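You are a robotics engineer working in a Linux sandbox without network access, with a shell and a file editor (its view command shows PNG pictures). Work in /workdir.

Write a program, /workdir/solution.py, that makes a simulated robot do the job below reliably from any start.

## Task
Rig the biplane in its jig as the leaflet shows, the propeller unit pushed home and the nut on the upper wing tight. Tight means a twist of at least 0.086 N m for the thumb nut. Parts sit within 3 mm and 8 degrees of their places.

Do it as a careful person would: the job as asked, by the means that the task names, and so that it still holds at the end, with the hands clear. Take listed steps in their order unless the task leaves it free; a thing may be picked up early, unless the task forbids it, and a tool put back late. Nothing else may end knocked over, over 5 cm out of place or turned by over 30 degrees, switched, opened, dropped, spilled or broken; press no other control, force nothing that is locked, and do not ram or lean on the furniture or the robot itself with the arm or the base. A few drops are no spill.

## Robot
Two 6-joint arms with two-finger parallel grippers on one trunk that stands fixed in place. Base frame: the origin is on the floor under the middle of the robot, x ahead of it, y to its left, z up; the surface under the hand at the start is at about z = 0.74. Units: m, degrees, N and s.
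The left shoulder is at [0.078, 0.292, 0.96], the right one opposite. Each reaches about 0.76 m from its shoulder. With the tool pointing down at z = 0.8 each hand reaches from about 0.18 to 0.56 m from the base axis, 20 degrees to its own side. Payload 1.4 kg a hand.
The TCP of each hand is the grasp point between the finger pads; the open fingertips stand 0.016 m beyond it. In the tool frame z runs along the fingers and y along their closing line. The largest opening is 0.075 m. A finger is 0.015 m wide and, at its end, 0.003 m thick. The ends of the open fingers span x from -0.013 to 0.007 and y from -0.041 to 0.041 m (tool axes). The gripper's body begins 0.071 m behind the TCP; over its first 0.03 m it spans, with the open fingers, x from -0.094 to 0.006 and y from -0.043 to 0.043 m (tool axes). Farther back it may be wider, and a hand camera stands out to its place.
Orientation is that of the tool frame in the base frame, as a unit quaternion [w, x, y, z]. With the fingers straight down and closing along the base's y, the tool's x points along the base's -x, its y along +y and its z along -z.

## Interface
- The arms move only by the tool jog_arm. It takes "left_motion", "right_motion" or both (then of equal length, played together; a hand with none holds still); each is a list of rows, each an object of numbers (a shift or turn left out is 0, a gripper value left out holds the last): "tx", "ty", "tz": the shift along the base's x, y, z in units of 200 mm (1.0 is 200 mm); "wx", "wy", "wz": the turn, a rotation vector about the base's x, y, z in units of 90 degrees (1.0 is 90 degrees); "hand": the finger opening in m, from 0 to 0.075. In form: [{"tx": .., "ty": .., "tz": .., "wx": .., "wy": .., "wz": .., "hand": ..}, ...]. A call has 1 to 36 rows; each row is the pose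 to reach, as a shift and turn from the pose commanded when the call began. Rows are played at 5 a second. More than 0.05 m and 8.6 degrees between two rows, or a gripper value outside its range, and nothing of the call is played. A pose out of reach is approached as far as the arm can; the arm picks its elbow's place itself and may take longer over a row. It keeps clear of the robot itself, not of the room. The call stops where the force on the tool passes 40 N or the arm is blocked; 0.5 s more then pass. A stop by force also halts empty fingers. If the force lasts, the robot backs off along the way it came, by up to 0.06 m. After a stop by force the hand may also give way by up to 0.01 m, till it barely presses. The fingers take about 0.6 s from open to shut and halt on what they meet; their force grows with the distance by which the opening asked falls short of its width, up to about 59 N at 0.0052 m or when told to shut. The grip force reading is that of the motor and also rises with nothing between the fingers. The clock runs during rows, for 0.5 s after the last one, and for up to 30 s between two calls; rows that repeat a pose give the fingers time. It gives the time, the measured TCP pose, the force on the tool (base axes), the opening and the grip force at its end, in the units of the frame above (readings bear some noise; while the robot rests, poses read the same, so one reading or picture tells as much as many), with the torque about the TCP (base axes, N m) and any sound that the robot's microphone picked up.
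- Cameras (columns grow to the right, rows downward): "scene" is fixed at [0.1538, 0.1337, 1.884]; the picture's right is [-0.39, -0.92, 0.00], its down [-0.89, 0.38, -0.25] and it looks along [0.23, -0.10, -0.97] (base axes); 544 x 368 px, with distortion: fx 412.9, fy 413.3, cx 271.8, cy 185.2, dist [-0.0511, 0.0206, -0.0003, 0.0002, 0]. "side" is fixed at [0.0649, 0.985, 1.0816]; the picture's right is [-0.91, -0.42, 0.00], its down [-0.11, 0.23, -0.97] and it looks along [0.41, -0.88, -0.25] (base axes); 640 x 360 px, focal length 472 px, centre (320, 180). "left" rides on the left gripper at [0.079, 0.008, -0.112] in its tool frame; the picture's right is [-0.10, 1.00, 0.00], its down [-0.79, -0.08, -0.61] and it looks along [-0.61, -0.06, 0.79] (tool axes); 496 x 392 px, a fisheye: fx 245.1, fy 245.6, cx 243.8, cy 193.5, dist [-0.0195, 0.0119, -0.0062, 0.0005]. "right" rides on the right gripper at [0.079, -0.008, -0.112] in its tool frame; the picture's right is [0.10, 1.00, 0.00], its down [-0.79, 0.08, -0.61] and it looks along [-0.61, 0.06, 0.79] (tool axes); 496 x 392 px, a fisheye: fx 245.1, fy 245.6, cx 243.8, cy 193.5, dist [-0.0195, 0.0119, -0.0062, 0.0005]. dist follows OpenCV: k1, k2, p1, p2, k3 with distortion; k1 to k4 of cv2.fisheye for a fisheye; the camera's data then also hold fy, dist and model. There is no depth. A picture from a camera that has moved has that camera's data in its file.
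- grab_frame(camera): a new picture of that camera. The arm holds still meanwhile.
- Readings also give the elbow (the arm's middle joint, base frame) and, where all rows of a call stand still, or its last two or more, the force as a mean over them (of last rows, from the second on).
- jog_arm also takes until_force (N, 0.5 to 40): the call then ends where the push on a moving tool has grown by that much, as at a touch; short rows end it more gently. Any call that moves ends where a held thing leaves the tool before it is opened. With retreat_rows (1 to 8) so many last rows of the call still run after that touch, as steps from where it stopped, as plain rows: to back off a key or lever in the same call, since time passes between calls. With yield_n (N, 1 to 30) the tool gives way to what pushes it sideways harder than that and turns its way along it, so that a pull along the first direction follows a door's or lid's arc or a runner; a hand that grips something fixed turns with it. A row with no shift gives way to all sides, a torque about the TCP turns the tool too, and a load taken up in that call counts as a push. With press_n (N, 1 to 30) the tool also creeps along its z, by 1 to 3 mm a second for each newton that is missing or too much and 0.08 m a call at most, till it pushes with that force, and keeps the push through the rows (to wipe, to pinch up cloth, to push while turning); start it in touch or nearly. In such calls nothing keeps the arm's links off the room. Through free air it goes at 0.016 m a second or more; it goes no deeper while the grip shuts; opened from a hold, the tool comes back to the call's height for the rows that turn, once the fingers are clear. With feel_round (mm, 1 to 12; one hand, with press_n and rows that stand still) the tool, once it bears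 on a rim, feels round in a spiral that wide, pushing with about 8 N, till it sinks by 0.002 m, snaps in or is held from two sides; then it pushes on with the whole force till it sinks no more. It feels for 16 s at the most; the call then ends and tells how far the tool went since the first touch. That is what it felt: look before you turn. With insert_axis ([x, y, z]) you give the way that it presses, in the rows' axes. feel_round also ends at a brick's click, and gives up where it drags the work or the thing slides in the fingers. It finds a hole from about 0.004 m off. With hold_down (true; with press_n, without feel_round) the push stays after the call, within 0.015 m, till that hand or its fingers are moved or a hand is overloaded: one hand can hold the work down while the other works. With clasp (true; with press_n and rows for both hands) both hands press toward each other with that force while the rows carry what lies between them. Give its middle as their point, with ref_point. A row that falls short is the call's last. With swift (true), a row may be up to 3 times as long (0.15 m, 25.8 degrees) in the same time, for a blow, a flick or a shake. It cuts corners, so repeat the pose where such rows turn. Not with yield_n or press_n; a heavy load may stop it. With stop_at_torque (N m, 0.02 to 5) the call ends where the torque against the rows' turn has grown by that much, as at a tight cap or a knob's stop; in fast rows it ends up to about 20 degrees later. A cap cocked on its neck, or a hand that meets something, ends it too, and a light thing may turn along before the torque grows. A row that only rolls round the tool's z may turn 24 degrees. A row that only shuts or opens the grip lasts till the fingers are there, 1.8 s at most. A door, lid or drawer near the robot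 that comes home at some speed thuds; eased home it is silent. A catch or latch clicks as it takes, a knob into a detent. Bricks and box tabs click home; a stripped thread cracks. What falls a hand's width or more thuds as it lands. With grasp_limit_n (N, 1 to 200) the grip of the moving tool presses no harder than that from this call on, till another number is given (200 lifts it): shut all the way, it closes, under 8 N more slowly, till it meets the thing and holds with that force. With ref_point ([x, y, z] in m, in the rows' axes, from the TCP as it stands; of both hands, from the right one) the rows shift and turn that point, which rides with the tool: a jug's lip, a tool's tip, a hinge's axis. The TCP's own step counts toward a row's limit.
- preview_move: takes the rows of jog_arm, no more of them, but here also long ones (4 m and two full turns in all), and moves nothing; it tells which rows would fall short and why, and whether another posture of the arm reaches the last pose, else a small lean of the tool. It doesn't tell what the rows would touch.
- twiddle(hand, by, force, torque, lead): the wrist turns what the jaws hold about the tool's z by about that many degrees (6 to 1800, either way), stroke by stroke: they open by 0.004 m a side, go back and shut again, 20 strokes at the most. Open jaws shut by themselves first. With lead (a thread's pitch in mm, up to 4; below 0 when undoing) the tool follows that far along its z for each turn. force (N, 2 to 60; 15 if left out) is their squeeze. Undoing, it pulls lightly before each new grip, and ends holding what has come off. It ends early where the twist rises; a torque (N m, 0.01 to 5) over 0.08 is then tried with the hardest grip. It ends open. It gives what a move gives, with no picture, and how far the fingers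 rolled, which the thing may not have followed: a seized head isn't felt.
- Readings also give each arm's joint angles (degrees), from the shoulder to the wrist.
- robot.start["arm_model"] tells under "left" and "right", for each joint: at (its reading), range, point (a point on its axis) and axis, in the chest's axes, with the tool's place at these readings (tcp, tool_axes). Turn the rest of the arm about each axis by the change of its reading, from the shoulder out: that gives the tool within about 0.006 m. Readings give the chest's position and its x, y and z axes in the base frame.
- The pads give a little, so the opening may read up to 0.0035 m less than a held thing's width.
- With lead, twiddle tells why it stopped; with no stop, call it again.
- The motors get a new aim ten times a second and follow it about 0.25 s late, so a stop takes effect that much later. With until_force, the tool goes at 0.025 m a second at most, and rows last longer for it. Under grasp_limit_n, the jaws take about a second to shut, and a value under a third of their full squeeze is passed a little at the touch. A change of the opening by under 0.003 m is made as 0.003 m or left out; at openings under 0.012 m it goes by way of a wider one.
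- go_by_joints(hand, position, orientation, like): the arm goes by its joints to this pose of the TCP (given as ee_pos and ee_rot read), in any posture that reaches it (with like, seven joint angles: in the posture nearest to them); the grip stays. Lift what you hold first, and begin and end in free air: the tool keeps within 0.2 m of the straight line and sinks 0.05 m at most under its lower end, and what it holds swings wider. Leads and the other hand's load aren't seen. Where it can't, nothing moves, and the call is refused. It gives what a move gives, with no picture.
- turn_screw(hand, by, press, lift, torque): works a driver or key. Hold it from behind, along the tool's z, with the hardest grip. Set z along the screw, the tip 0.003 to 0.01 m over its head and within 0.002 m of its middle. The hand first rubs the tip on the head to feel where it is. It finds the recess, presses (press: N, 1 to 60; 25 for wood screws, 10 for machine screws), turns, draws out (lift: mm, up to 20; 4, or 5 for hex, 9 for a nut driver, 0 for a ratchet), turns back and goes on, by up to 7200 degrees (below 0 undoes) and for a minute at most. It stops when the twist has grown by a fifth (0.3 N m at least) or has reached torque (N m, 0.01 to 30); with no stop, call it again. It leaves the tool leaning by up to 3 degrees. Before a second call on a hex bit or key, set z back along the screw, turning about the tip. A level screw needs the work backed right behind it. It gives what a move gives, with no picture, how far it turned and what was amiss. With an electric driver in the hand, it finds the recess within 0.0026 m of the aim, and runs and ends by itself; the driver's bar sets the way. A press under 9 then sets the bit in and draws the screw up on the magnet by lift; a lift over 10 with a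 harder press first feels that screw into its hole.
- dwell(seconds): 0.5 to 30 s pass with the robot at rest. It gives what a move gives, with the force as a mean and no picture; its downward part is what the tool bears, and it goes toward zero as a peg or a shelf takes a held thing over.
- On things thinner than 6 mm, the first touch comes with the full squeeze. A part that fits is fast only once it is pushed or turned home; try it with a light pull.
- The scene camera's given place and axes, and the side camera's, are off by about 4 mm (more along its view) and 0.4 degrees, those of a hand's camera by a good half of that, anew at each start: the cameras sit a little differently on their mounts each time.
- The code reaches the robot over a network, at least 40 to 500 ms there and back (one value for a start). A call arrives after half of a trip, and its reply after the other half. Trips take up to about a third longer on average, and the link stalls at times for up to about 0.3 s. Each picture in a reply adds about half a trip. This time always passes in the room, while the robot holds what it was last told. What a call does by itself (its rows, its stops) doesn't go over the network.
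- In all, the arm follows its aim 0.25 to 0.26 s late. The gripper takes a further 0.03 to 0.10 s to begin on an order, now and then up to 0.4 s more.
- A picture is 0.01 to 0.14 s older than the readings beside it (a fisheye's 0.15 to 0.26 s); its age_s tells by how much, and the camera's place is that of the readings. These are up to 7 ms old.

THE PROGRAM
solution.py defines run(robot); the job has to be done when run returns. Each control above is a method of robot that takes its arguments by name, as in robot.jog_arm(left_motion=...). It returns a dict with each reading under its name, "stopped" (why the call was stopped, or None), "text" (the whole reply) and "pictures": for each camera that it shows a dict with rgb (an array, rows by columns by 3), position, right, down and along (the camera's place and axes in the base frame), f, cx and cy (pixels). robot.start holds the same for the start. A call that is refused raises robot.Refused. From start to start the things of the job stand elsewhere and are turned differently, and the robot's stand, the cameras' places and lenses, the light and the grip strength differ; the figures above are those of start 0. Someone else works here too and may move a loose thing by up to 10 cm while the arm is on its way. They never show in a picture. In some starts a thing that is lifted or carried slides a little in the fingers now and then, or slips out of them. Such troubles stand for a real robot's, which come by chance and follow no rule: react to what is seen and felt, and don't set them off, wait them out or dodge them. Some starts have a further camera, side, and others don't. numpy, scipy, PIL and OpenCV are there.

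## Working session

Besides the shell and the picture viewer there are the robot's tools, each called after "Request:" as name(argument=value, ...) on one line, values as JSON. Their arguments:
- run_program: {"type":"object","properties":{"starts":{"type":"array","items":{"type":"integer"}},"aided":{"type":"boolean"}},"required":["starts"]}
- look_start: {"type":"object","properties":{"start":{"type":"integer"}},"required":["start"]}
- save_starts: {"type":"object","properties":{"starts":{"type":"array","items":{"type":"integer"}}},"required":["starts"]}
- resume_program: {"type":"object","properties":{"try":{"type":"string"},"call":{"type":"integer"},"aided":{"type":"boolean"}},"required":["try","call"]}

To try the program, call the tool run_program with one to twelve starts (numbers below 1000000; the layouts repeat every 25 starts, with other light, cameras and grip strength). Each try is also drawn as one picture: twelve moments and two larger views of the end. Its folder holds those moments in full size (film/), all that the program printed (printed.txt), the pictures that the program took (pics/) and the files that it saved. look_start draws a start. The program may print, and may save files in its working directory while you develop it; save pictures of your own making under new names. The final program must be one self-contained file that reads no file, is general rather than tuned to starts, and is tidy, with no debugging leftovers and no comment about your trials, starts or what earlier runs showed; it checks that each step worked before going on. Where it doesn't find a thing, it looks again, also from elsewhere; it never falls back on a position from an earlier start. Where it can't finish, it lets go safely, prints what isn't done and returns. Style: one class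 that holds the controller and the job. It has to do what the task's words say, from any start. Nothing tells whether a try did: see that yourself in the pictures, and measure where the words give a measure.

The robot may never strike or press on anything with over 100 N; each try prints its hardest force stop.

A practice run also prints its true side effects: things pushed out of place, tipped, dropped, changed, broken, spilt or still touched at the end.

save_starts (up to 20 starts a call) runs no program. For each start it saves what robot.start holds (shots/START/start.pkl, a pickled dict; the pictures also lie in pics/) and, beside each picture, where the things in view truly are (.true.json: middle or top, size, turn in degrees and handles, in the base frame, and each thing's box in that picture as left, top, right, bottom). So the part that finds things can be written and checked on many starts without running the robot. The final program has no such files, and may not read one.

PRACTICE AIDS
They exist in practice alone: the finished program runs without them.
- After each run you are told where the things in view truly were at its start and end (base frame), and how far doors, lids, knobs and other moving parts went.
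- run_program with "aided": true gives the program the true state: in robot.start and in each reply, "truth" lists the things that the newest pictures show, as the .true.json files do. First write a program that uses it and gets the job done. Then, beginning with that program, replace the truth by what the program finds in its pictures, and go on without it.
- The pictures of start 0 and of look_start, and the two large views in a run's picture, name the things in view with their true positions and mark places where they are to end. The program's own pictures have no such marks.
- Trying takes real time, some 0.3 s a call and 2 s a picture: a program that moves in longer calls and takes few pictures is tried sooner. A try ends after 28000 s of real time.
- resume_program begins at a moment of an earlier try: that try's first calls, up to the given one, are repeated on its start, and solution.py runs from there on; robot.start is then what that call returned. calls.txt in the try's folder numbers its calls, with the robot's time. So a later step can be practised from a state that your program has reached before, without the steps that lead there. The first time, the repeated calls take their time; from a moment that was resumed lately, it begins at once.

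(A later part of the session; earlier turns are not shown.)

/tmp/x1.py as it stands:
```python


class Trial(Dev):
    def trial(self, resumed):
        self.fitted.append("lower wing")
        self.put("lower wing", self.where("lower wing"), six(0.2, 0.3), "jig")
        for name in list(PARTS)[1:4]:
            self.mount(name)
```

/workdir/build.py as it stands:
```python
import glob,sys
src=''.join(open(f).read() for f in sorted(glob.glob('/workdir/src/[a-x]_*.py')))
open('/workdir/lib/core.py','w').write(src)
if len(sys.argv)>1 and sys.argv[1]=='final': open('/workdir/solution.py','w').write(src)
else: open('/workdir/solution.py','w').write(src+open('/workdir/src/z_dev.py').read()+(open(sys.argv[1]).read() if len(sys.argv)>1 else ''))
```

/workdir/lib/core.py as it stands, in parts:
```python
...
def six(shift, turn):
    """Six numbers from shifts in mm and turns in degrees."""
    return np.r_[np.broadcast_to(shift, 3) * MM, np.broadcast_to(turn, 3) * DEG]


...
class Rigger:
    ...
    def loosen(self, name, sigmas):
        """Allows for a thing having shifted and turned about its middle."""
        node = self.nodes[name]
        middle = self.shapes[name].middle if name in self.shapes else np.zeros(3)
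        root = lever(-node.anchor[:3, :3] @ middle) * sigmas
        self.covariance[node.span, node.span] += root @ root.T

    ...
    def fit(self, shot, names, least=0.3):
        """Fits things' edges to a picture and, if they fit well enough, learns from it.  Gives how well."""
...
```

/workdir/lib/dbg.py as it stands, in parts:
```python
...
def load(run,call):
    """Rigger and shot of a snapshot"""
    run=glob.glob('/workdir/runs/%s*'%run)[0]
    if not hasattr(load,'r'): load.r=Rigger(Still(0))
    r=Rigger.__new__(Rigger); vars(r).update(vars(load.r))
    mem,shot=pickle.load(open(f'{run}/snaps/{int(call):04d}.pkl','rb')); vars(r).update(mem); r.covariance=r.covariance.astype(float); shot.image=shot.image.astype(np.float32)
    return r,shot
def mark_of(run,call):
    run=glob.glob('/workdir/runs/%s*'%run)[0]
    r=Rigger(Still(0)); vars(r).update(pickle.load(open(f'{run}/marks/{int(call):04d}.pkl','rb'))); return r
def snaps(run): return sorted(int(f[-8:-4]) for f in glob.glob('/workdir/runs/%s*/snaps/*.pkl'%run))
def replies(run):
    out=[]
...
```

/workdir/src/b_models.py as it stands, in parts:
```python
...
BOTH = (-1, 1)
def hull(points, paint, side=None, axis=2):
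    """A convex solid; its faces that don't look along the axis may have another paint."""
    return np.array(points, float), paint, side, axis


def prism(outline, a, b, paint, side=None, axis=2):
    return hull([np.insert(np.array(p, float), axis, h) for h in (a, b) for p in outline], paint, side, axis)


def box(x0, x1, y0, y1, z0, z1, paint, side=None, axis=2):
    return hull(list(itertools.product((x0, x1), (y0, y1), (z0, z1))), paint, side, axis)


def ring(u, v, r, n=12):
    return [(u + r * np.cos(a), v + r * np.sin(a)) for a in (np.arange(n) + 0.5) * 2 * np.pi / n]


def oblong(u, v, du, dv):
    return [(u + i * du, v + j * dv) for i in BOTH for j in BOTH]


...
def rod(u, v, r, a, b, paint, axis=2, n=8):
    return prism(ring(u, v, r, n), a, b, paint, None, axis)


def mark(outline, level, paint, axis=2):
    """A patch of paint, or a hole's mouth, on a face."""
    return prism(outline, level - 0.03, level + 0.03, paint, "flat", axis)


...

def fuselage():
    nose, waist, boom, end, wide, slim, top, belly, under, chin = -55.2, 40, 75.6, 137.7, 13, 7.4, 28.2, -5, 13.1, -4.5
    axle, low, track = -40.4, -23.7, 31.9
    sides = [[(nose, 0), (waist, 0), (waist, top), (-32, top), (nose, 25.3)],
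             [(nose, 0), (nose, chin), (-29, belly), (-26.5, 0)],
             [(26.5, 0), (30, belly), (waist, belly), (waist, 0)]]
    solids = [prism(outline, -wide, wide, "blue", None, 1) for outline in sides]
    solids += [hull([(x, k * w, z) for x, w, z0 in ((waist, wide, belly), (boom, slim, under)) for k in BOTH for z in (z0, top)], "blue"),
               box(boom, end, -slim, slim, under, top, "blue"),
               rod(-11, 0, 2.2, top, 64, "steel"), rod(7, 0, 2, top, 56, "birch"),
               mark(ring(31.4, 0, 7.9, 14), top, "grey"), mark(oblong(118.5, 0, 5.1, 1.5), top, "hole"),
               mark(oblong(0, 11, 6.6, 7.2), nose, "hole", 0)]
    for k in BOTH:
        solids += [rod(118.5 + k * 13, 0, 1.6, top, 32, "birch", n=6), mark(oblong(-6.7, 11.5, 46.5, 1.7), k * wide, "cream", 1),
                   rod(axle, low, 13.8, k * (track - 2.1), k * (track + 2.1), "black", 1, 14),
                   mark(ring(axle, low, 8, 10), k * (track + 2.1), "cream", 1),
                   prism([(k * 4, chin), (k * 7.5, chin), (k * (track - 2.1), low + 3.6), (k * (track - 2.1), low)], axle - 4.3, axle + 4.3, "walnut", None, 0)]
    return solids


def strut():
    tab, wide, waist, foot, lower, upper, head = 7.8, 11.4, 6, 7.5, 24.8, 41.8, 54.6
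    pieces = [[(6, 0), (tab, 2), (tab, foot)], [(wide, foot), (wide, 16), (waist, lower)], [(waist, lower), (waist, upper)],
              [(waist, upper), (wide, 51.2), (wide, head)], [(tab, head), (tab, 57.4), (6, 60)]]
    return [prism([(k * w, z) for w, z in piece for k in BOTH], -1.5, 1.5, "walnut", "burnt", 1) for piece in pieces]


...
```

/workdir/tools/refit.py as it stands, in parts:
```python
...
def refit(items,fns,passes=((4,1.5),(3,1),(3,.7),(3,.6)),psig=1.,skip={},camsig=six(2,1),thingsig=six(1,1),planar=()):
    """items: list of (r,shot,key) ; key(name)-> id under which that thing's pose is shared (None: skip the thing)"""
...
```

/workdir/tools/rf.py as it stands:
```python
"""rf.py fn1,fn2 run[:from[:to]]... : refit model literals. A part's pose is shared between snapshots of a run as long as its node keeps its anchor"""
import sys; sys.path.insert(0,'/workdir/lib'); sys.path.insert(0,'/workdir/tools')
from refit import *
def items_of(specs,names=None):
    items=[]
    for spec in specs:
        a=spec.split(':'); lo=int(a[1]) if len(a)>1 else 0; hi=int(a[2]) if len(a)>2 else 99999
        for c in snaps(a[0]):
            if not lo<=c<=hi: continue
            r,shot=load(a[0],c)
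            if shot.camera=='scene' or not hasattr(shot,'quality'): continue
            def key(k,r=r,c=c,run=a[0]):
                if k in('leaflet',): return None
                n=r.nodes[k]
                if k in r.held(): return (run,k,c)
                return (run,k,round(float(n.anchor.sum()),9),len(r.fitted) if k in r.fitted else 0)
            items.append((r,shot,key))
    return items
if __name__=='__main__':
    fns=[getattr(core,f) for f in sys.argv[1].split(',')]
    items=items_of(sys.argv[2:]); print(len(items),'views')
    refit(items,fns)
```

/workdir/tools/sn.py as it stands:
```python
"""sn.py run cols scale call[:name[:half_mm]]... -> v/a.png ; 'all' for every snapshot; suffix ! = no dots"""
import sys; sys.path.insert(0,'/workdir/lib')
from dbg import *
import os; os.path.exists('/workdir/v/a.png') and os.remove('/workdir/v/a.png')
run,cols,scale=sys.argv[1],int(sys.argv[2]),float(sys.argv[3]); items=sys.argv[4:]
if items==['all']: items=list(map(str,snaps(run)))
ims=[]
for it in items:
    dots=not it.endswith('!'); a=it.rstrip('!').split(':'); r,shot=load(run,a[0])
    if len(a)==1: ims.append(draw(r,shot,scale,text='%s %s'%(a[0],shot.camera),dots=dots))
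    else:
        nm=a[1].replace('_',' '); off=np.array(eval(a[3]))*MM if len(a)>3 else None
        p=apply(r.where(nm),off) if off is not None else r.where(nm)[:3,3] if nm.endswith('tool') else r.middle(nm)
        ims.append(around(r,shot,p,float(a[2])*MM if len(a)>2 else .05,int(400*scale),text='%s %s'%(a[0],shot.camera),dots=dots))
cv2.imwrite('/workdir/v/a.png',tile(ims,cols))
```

View /workdir/v/a.png

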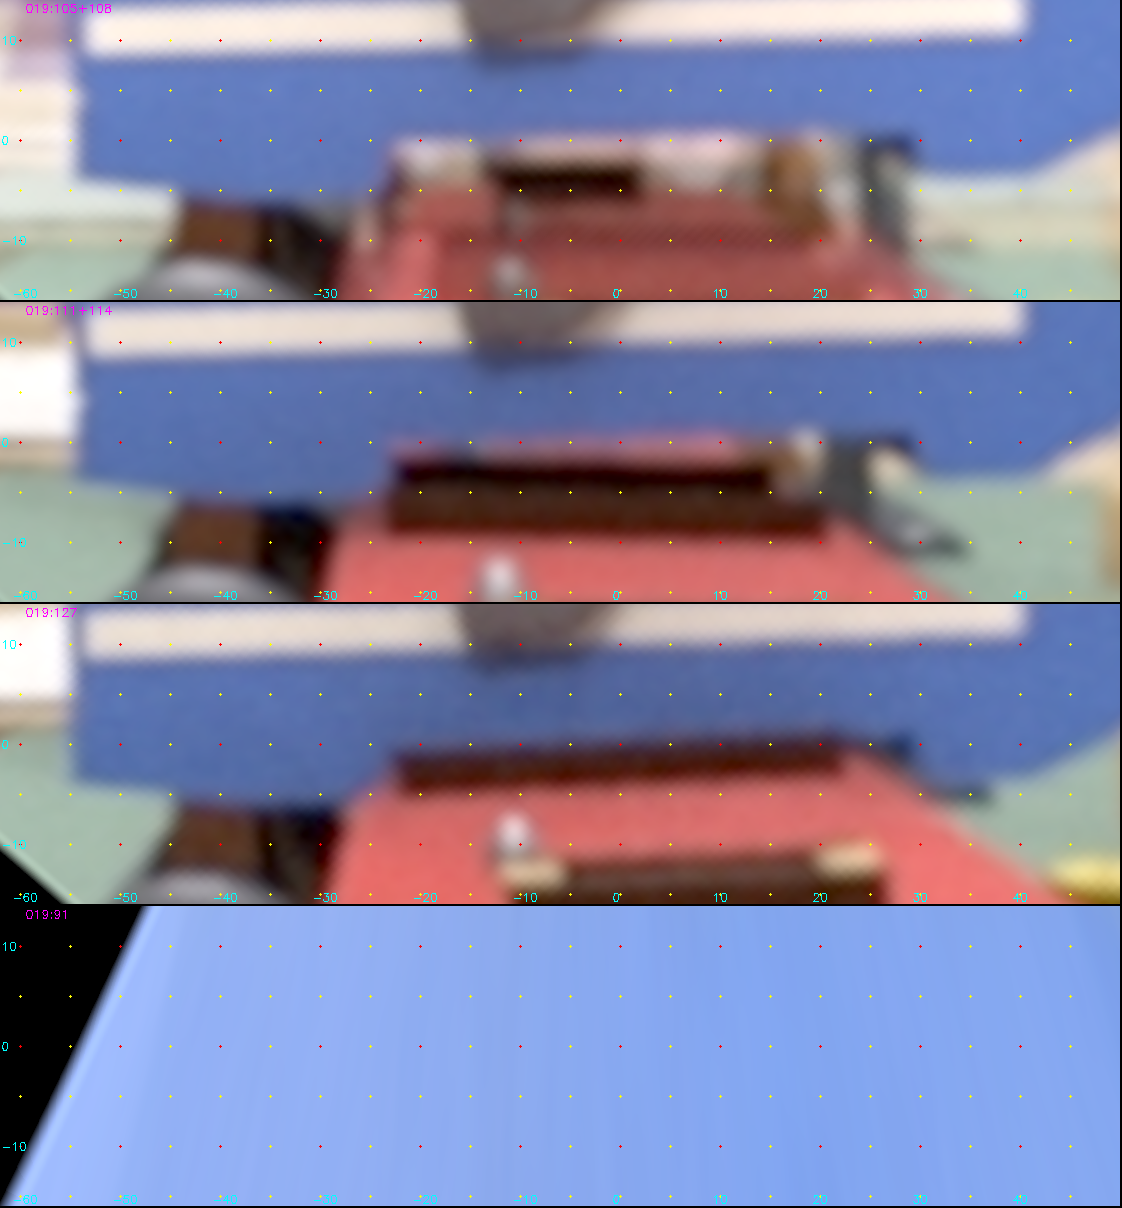

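```bash
cd /workdir && python3 tools/ortho.py fuselage 1 13 -65 145 -40 70 1 5.5 019:105+108 019:111+114+130+133+136; cat tools/refit.py | head -120
```

```text
"""bundle adjustment of the numeric literals of model functions over snapshots (r, shot)"""
import ast,inspect,core
from dbg import *
class Lit:
    def __init__(s,fn,skip=()):
        s.fn=fn; s.src=inspect.getsource(fn); s.src=(inspect.getsource(core.wing) if 'wing("' in s.src else '')+s.src; s.tree=ast.parse(s.src); s.nodes=[]
        bad=set()
        for n in ast.walk(s.tree):
            if isinstance(n,ast.keyword): bad.add(id(n.value))
            if isinstance(n,ast.BinOp) and isinstance(n.op,ast.Div): bad.add(id(n.right))
        s.V0=s.verts()
        for n in sorted((n for n in ast.walk(s.tree) if isinstance(n,ast.Constant) and type(n.value) in(int,float)),key=lambda n:(n.lineno,n.col_offset)):
            if id(n) in bad or n.value==0 or n.value in skip: continue
            v=n.value; n.value=v+.01
            try: V=s.verts(); ok=V.shape==s.V0.shape
            except Exception: ok=False
            n.value=v
            if ok and np.abs(V-s.V0).max()>0: n.d=(V-s.V0)/.01; n.v0=v; s.nodes.append(n)
    def solids(s):
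        g=dict(vars(core)); exec(compile(s.tree,'x','exec'),g); return g[s.fn.__name__]()
    def verts(s): return np.vstack([x[0] for x in s.solids()])*MM
    def text(s,sd):
        L=s.src.split('\n')
        for n,e in sorted(zip(s.nodes,sd),key=lambda a:(-a[0].lineno,-a[0].col_offset)):
            l=L[n.lineno-1]; L[n.lineno-1]=l[:n.col_offset]+('%g'%n.v0)+('?' if e>.35 else '' if abs(n.value-n.v0)<.15 else '>%.1f'%n.value)+l[n.end_col_offset:]
        return '\n'.join(L)
def model_of(name): return PARTS[name].model if name in PARTS else FIXTURES[name][0]
def refit(items,fns,passes=((4,1.5),(3,1),(3,.7),(3,.6)),psig=1.,skip={},camsig=six(2,1),thingsig=six(1,1),planar=()):
    """items: list of (r,shot,key) ; key(name)-> id under which that thing's pose is shared (None: skip the thing)"""
    lits={f:Lit(f,skip.get(f.__name__,())) for f in fns}; col={}; n=0
    for f,l in lits.items(): col[f]=n; n+=len(l.nodes)
    poses={}; npar=n
    for i,(r,shot,key) in enumerate(items):
        W={k:r.where(k) for k in r.present+[shot.camera]}; J=inverse(W['jig'])
        r.extra=[(sh,J@p) for sh,p in r.arm_bodies('left')+r.arm_bodies('right')]; r.W={k:J@v for k,v in W.items()}
        for k in r.present:
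            if key(k) is not None: poses[key(k)]=[r.W[k],k]
        poses['cam',i]=[r.W[shot.camera],None]
    for k in poses: col[k]=n; n+=6
    for reach,sg in passes:
        shapes={f:build(l.solids()) for f,l in lits.items()}; H=np.zeros((n,n)); g=np.zeros(n); st=[]
        for i,(r,shot,key) in enumerate(items):
            B=[(shapes.get(model_of(k),r.shapes[k]),poses[key(k)][0] if key(k) is not None else r.W[k]) for k in r.present]; eye=poses['cam',i][0]
            want=[j for j,k in enumerate(r.present) if key(k) is not None]
            e=outline(B+r.extra,want,shot.lens,eye,5,[j for j in range(len(B)+len(r.extra)) if j not in want])
            if len(e.depth)<6: continue
            match(shot.image,e,reach,shot.tint); P=np.zeros_like(e.point)
            for j in want: P[e.body==j]=apply(B[j][1],e.point[e.body==j])
            _,sl=edge_slopes(shot.lens,eye,P,e.normal); Jm=np.zeros((len(P),n)); c=col['cam',i]; Jm[:,c:c+6]=-sl@lever(-eye[:3,3])
            for j in want:
                k=e.body==j; name=r.present[j]; c=col[key(name)]; Jm[k,c:c+6]=sl[k]@lever(-B[j][1][:3,3]); f=model_of(name)
                if f in lits and k.any():
                    gl=sl[k,:3]@B[j][1][:3,:3]; t=e.share[k,None]
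                    for a,nd in enumerate(lits[f].nodes): Jm[k,col[f]+a]=((nd.d[e.edge[k,0]]*(1-t)+nd.d[e.edge[k,1]]*t)*gl).sum(1)
            m,w=choose(e,np.zeros(len(P)),sg); st.append((np.sqrt((w*m*m).sum()/(w.sum()+1e-9)),w.mean())); w=w*e.weight/sg**2
            nz=np.flatnonzero(np.abs(Jm).sum(0)); Jm=Jm[:,nz]; H[np.ix_(nz,nz)]+=Jm.T@(Jm*w[:,None]); g[nz]+=Jm.T@(w*m)
        pri=np.full(n,1/psig**2)
        for k,(p,name) in poses.items():
            c=col[k]; pri[c:c+6]=1/(camsig if name is None else six(.001,.001) if name=='jig' else six((1,1,.001),(.001,.001,1)) if name in FIXTURES or name in planar else thingsig)**2
        C=np.linalg.inv(H+np.diag(pri)); d=C@g
        for f,l in lits.items():
            for a,nd in enumerate(l.nodes): nd.value+=float(d[col[f]+a])
        for k in poses: poses[k][0]=shifted(poses[k][0],d[col[k]:col[k]+6])
    print('rms %.2f inl %.2f'%tuple(np.mean(st,0)))
    for f,l in lits.items(): print(l.text(np.sqrt(np.diag(C))[col[f]:col[f]+len(l.nodes)]))
    return poses,lits
```

View /workdir/v/a.png

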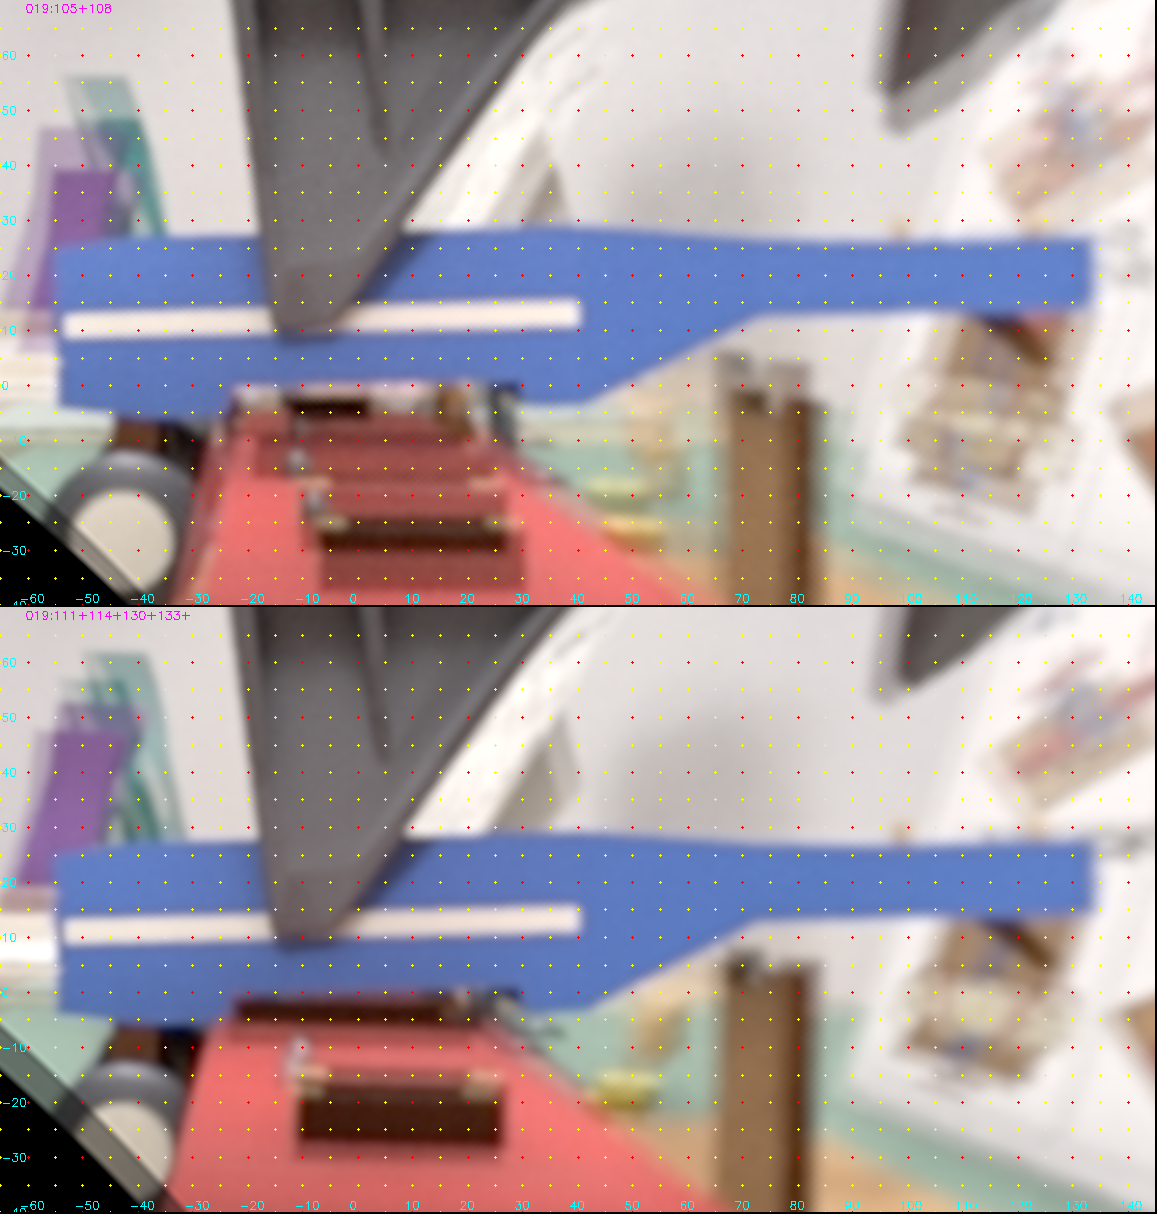

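```bash
cd /workdir && python3 - <<'E'
import json,glob
for f in ['shots/0/pics/000_scene.true.json']:
    f=glob.glob('/workdir/shots/0/**/*scene*.true.json',recursive=True)[0]
    d=json.load(open(f))
    for t in (d if isinstance(d,list) else d['things'] if 'things' in d else list(d.values())[0]):
        if 'mailing' not in str(t): print(t)
E
python3 tools/ortho.py fuselage 2 28.2 -65 145 -40 40 1 5.5 019:91 019:93 019:95
```

```text
{'name': 'lower wing', 'centre': [0.395, 0.42, 0.76], 'size': [0.28, 0.052, 0.011], 'yaw': -90.0, 'tilt': 0, 'foot_top_z': [0.755, 0.766], 'box': [92, 224, 175, 275]}
{'name': 'upper wing', 'centre': [0.477, 0.42, 0.757], 'size': [0.28, 0.052, 0.004], 'yaw': -90.0, 'tilt': 0, 'foot_top_z': [0.755, 0.759], 'box': [83, 193, 174, 247]}
{'name': 'tailplane', 'centre': [0.557, 0.42, 0.756], 'size': [0.108, 0.038, 0.003], 'yaw': -90.0, 'tilt': 0, 'foot_top_z': [0.755, 0.758], 'box': [104, 182, 141, 204]}
{'name': 'fuselage', 'centre': [0.513, 0.014, 0.779], 'size': [0.07, 0.193, 0.101], 'yaw': 15.0, 'tilt': 10, 'foot_top_z': [0.711, 0.847], 'box': [232, 124, 297, 174]}
{'name': 'wing strut', 'centre': [0.537, -0.214, 0.775], 'size': [0.003, 0.023, 0.06], 'yaw': -90.0, 'tilt': 0, 'foot_top_z': [0.745, 0.805], 'box': [328, 108, 334, 121]}
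{'name': 'wing strut', 'centre': [0.537, -0.25, 0.775], 'size': [0.003, 0.023, 0.06], 'yaw': -90.0, 'tilt': 0, 'foot_top_z': [0.745, 0.805], 'box': [338, 103, 345, 116]}
{'name': 'wing pylon', 'centre': [0.347, 0.034, 0.751], 'size': [0.012, 0.034, 0.022], 'yaw': -166.0, 'tilt': 0, 'foot_top_z': [0.74, 0.762], 'box': [273, 203, 284, 214]}
{'name': 'tail fin', 'centre': [0.542, -0.286, 0.77], 'size': [0.003, 0.035, 0.051], 'yaw': -90.0, 'tilt': 2, 'foot_top_z': [0.744, 0.796], 'box': [348, 97, 354, 111]}
{'name': 'propeller unit', 'centre': [0.411, -0.25, 0.771], 'size': [0.096, 0.048, 0.022], 'yaw': -90.0, 'tilt': 0, 'foot_top_z': [0.76, 0.782], 'box': [348, 140, 378, 160]}
{'name': 'thumb nut', 'centre': [0.596, -0.044, 0.746], 'size': [0.02, 0.02, 0.013], 'yaw': 96.0, 'tilt': 0, 'foot_top_z': [0.74, 0.753], 'box': [265, 118, 272, 126]}
```

View /workdir/v/a.png

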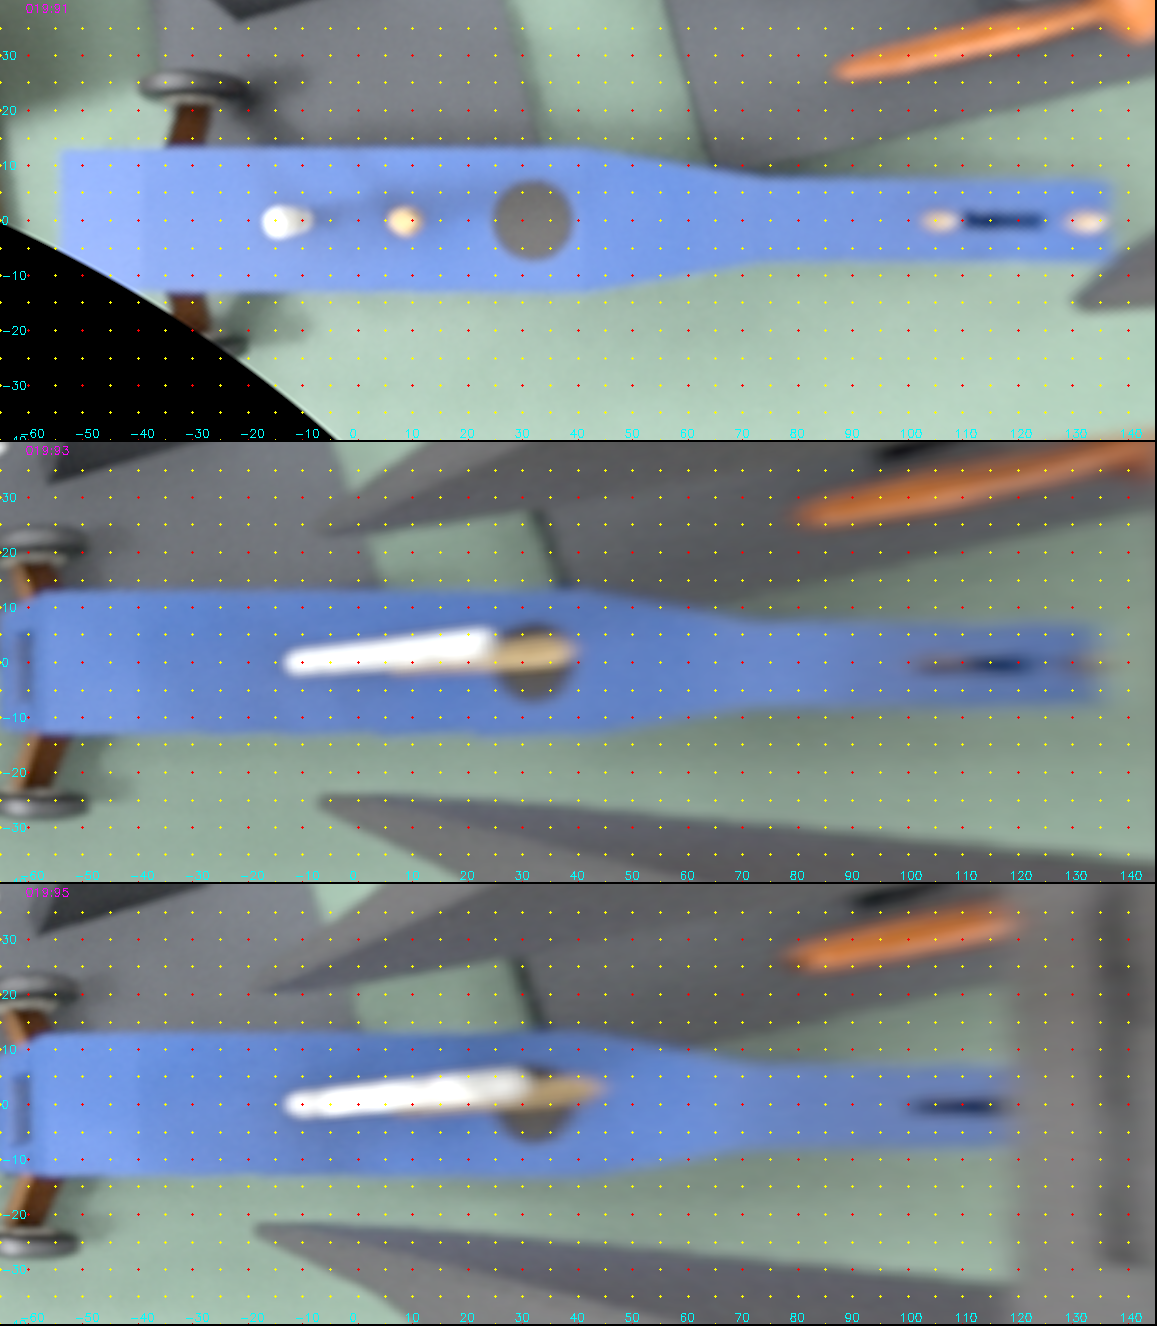

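```bash
cd /workdir && python3 - <<'E'
p='/workdir/src/b_models.py'
s=open(p).read()
a=s.index('def fuselage():'); b=s.index('def strut():')
s=s[:a]+'''def fuselage():
    nose, kink, waist, boom, end, wide, slim, top, belly, under = -55, -39.5, 42.5, 74, 137.2, 13, 7.4, 28, -4.7, 13.4
    front, back, tail, axle, low, track = -23.2, 29.6, 117.6, -40.4, -23.3, 32
    sides = [[(nose, 0), (waist, 0), (waist, top), (kink, top), (nose, 25.6)],
             [(nose, 0), (nose, -2.5), (kink, belly), (-24.6, belly), (front, -3), (front, 0)],
             [(back, 0), (back, -3), (31, belly), (waist, belly), (waist, 0)]]
    solids = [prism(outline, -wide, wide, "blue", None, 1) for outline in sides]
    solids += [hull([(x, k * w, z) for x, w, z0 in ((waist, wide, belly), (boom, slim, under)) for k in BOTH for z in (z0, top)], "blue"),
               box(boom, end, -slim, slim, under, top, "blue"),
               rod(-11, 0, 2.2, top, 64, "steel"), rod(7.2, 0, 2, top, 56, "birch"),
               mark(ring(32, 0, 7.2, 14), top, "grey"), mark(oblong(tail, 0, 6.4, 1.7), top, "hole"),
               mark(oblong(0, 11.5, 6.6, 6.7), nose, "hole", 0)]
    for k in BOTH:
        solids += [rod(tail + k * 13, 0, 1.6, top, 33, "birch", n=6), mark(oblong(-6.5, 12, 46.8, 2.1), k * wide, "cream", 1),
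                   rod(axle, low, 13.5, k * (track - 2), k * (track + 2), "black", 1, 14),
                   mark(ring(axle, low, 8.5, 12), k * (track + 2.3), "cream", 1),
                   prism([(k * 4, belly), (k * 9, belly), (k * (track - 2), low + 3.6), (k * (track - 2), low)], axle - 4.3, axle + 4.3, "walnut", None, 0)]
    return solids


'''+s[b:]
open(p,'w').write(s)
E
python3 build.py /tmp/x1.py; time python3 tools/rf.py fuselage 019:0:145 016 012 2>&1 | tail -22
```

```text
136 views
rms 0.36 inl 0.60
def fuselage():
    nose, kink, waist, boom, end, wide, slim, top, belly, under = -55, -39.5?, 42.5>39.7, 74>75.6, 137.2, 13, 7.4, 28>27.5, -4.7>5.1, 13.4>12.0
    front, back, tail, axle, low, track = -23.2>23.4, 29.6>28.9, 117.6>118.1, -40.4, -23.3>23.8, 32?
    sides = [[(nose, 0), (waist, 0), (waist, top), (kink, top), (nose, 25.6>24.8)],
             [(nose, 0), (nose, -2.5>4.0), (kink, belly), (-24.6?, belly), (front, -3?), (front, 0)],
             [(back, 0), (back, -3?), (31?, belly), (waist, belly), (waist, 0)]]
    solids = [prism(outline, -wide, wide, "blue", None, 1) for outline in sides]
    solids += [hull([(x, k * w, z) for x, w, z0 in ((waist, wide, belly), (boom, slim, under)) for k in BOTH for z in (z0, top)], "blue"),
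               box(boom, end, -slim, slim, under, top, "blue"),
               rod(-11>10.1, 0, 2.2, top, 64>62.2, "steel"), rod(7.2>7.5, 0, 2>2.4, top, 56>54.9, "birch"),
               mark(ring(32>32.3, 0, 7.2>7.6, 14), top, "grey"), mark(oblong(tail, 0, 6.4?, 1.7?), top, "hole"),
               mark(oblong(0, 11.5>12.1, 6.6>7.3, 6.7>6.3), nose, "hole", 0)]
    for k in BOTH:
        solids += [rod(tail + k * 13>12.4, 0, 1.6>1.8, top, 33>30.2, "birch", n=6), mark(oblong(-6.5, 12>11.7, 46.8>46.5, 2.1), k * wide, "cream", 1),
                   rod(axle, low, 13.5>13.9, k * (track - 2?), k * (track + 2?), "black", 1, 14),
                   mark(ring(axle, low, 8.5>8.1, 12), k * (track + 2.3?), "cream", 1),
                   prism([(k * 4>4.8, belly), (k * 9>12.1, belly), (k * (track - 2?), low + 3.6>1.0), (k * (track - 2?), low)], axle - 4.3>4.7, axle + 4.3>3.4, "walnut", None, 0)]
    return solids

real	0m21.110s
user	0m35.669s
sys	0m0.957s
```

```bash
cd /workdir && python3 - <<'E'
p='/workdir/lib/dbg.py'
s=open(p).read()
s=s.replace('''shot.image=shot.image.astype(np.float32)
    return r,shot''','''shot.image=shot.image.astype(np.float32)
    import os
    for n in filter(None,os.environ.get('RE','').replace('_',' ').split(',')):
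        if n in r.present:
            for _ in range(2): r.loosen(n,six(1,1.5)); r.fit(shot,[n],0)
            if os.environ.get('SAY') and n in shot.seen: print(call,n,'%.0f %.2f'%(shot.seen[n].count,shot.seen[n].fit))
    return r,shot''')
open(p,'w').write(s)
E
RE=fuselage SAY=1 python3 tools/sn.py 019 1 2.6 '105:fuselage:85:(35,0,10)'
```

```text
105 fuselage 88 0.53
```

View /workdir/v/a.png

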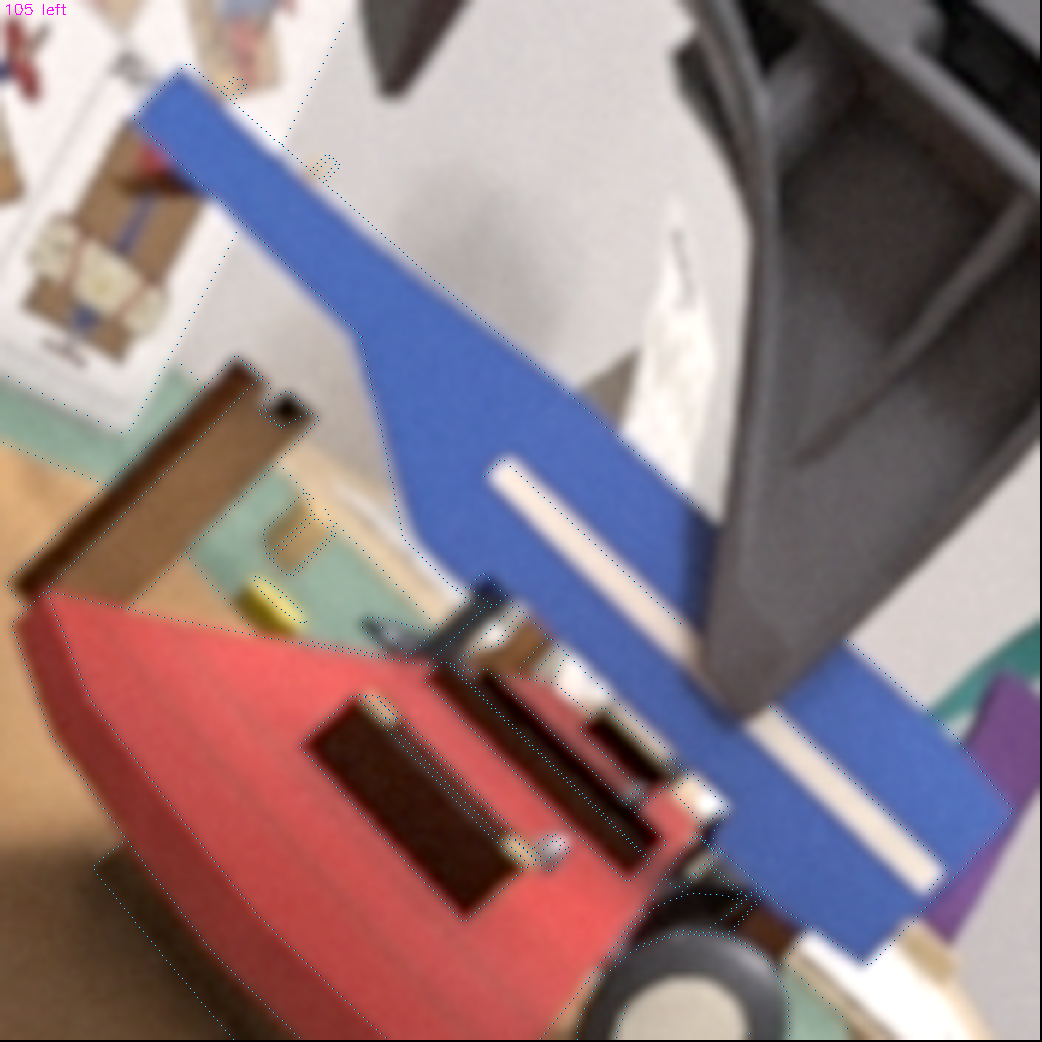

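```bash
cd /workdir && python3 - <<'E'
p='/workdir/src/b_models.py'
s=open(p).read()
a=s.index('def fuselage():'); b=s.index('def strut():')
s=s[:a]+'''def fuselage():
    nose, kink, waist, boom, end, wide, slim, top, belly, deck, under = -55, -39.5, 41.5, 74, 137.2, 13, 7.4, 28, -4.7, 25.5, 11.5
    front, back, tail, axle, low, track = -23.2, 29.6, 117.6, -40.4, -23.3, 32
    sides = [[(nose, 0), (waist, 0), (waist, top), (kink, top), (nose, 25.6)],
             [(nose, 0), (nose, -2.5), (kink, belly), (-24.6, belly), (front, -3), (front, 0)],
             [(back, 0), (back, -3), (31, belly), (waist, belly), (waist, 0)]]
    solids = [prism(outline, -wide, wide, "blue", None, 1) for outline in sides]
    solids += [hull([(x, k * w, z) for x, w, *levels in ((waist, wide, belly, top), (boom, slim, under, deck)) for k in BOTH for z in levels], "blue"),
               box(boom, end, -slim, slim, under, deck, "blue"),
               rod(-10.5, 0, 2.2, top, 63, "steel"), rod(7.5, 0, 2.2, top, 55, "birch"),
               mark(ring(32, 0, 7.2, 14), top, "grey"), mark(oblong(tail, 0, 6.4, 1.7), deck, "hole"),
               mark(oblong(0, 12, 6.6, 6.7), nose, "hole", 0)]
    for k in BOTH:
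        solids += [rod(tail + k * 13, 0, 1.6, deck, 30.5, "birch", n=6), mark(oblong(-6.5, 12, 46.8, 2.1), k * wide, "cream", 1),
                   rod(axle, low, 13.8, k * (track - 2), k * (track + 2), "black", 1, 14),
                   mark(ring(axle, low, 8.2, 12), k * (track + 2.3), "cream", 1),
                   prism([(k * 4, belly), (k * 11, belly), (k * (track - 2), low + 2), (k * (track - 2), low - 2)], axle - 4.3, axle + 4.3, "walnut", None, 0)]
    return solids


'''+s[b:]
open(p,'w').write(s)
E
python3 build.py /tmp/x1.py; RE=fuselage python3 tools/rf.py fuselage 019:0:145 016 012 2>&1 | tail -19
```

```text
def fuselage():
    nose, kink, waist, boom, end, wide, slim, top, belly, deck, under = -55>54.7, -39.5?, 41.5>41.0, 74>75.1, 137.2>138.0, 13, 7.4>7.7, 28, -4.7>4.9, 25.5>24.5, 11.5>10.3
    front, back, tail, axle, low, track = -23.2?, 29.6>28.9, 117.6>118.4, -40.4>40.6, -23.3>23.0, 32?
    sides = [[(nose, 0), (waist, 0), (waist, top), (kink, top), (nose, 25.6>25.8)],
             [(nose, 0), (nose, -2.5>3.2), (kink, belly), (-24.6?, belly), (front, -3?), (front, 0)],
             [(back, 0), (back, -3?), (31?, belly), (waist, belly), (waist, 0)]]
    solids = [prism(outline, -wide, wide, "blue", None, 1) for outline in sides]
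    solids += [hull([(x, k * w, z) for x, w, *levels in ((waist, wide, belly, top), (boom, slim, under, deck)) for k in BOTH for z in levels], "blue"),
               box(boom, end, -slim, slim, under, deck, "blue"),
               rod(-10.5>9.6, 0, 2.2, top, 63>62.2, "steel"), rod(7.5>8.1, 0, 2.2>2.5, top, 55, "birch"),
               mark(ring(32>32.5, 0, 7.2, 14), top, "grey"), mark(oblong(tail, 0, 6.4?, 1.7?), deck, "hole"),
               mark(oblong(0, 12>12.9, 6.6>7.2, 6.7>6.4), nose, "hole", 0)]
    for k in BOTH:
        solids += [rod(tail + k * 13, 0, 1.6, deck, 30.5>28.2, "birch", n=6), mark(oblong(-6.5>6.3, 12, 46.8>46.5, 2.1), k * wide, "cream", 1),
                   rod(axle, low, 13.8, k * (track - 2?), k * (track + 2?), "black", 1, 14),
                   mark(ring(axle, low, 8.2, 12), k * (track + 2.3?), "cream", 1),
                   prism([(k * 4>6.0, belly), (k * 11>12.9, belly), (k * (track - 2?), low + 2>0.6), (k * (track - 2?), low - 2>6.4)], axle - 4.3, axle + 4.3>3.6, "walnut", None, 0)]
    return solids
```

```bash
cd /workdir && python3 - <<'E'
p='/workdir/src/b_models.py'
s=open(p).read()
s=s.replace("-55, -39.5, 41.5, 74, 137.2, 13, 7.4, 28, -4.7, 25.5, 11.5","-54.7, -39.5, 41, 75.5, 138.2, 13, 7.8, 28, -4.9, 24, 10")
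s=s.replace("-23.2, 29.6, 117.6, -40.4, -23.3, 32","-23.4, 29.2, 118.5, -40.6, -23, 32").replace("(nose, -2.5)","(nose, -3.1)")
s=s.replace("rod(-10.5, 0, 2.2, top, 63,","rod(-9.6, 0, 2.2, top, 62.5,").replace("rod(7.5, 0, 2.2, top, 55,","rod(8.2, 0, 2.4, top, 55,").replace("deck, 30.5","deck, 28.5")
s=s.replace("oblong(0, 12, 6.6, 6.7)","oblong(0, 12.5, 7, 6.5)").replace("oblong(-6.5, 12, 46.8, 2.1)","oblong(-6.3, 12, 46.5, 2.1)")
s=s.replace("[(k * 4, belly), (k * 11, belly), (k * (track - 2), low + 2), (k * (track - 2), low - 2)], axle - 4.3, axle + 4.3","[(k * 6, belly), (k * 13, belly), (k * (track - 2), low + 1), (k * (track - 2), low - 5)], axle - 4, axle + 4")
open(p,'w').write(s)
p='/workdir/tools/refit.py'
s=open(p).read()
s=s.replace("passes=((4,1.5),(3,1),(3,.7),(3,.6))","passes=((4,1.5),(3,1),(3,.8),(3,.7),(3,.6),(3,.6))")
open(p,'w').write(s)
E
python3 build.py /tmp/x1.py; RE=fuselage python3 tools/rf.py fuselage 019:0:145 016 012 2>&1 | tail -20;  RE=fuselage SAY=1 python3 tools/sn.py 019 2 1.5 '91:fuselage:60:(-10,0,10)' '95:fuselage:50:(-25,0,10)' '106:fuselage:50:(-25,0,10)' '105:fuselage:50:(-25,0,0)'
```

```text
rms 0.35 inl 0.60
def fuselage():
    nose, kink, waist, boom, end, wide, slim, top, belly, deck, under = -54.7>54.5, -39.5?, 41, 75.5>75.3, 138.2>138.0, 13, 7.8, 28, -4.9, 24>24.4, 10>10.2
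    front, back, tail, axle, low, track = -23.4>23.1, 29.2>29.0, 118.5>118.7, -40.6>40.4, -23, 32?
    sides = [[(nose, 0), (waist, 0), (waist, top), (kink, top), (nose, 25.6>25.9)],
             [(nose, 0), (nose, -3.1>3.3), (kink, belly), (-24.6?, belly), (front, -3?), (front, 0)],
             [(back, 0), (back, -3?), (31?, belly), (waist, belly), (waist, 0)]]
    solids = [prism(outline, -wide, wide, "blue", None, 1) for outline in sides]
    solids += [hull([(x, k * w, z) for x, w, *levels in ((waist, wide, belly, top), (boom, slim, under, deck)) for k in BOTH for z in levels], "blue"),
               box(boom, end, -slim, slim, under, deck, "blue"),
               rod(-9.6>9.4, 0, 2.2, top, 62.5, "steel"), rod(8.2, 0, 2.4, top, 55>54.7, "birch"),
               mark(ring(32>32.6, 0, 7.2, 14), top, "grey"), mark(oblong(tail, 0, 6.4?, 1.7?), deck, "hole"),
               mark(oblong(0, 12.5>13.0, 7>7.4, 6.5), nose, "hole", 0)]
    for k in BOTH:
        solids += [rod(tail + k * 13>12.8, 0, 1.6>1.8, deck, 28.5>27.8, "birch", n=6), mark(oblong(-6.3, 12, 46.5, 2.1), k * wide, "cream", 1),
                   rod(axle, low, 13.8, k * (track - 2?), k * (track + 2?), "black", 1, 14),
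                   mark(ring(axle, low, 8.2>8.0, 12), k * (track + 2.3?), "cream", 1),
                   prism([(k * 6>6.6, belly), (k * 13, belly), (k * (track - 2?), low + 1>0.4), (k * (track - 2?), low - 5>8.1)], axle - 4, axle + 4>3.6, "walnut", None, 0)]
    return solids

91 fuselage 167 0.69
95 fuselage 178 0.66
106 fuselage 167 0.38
105 fuselage 86 0.72
```

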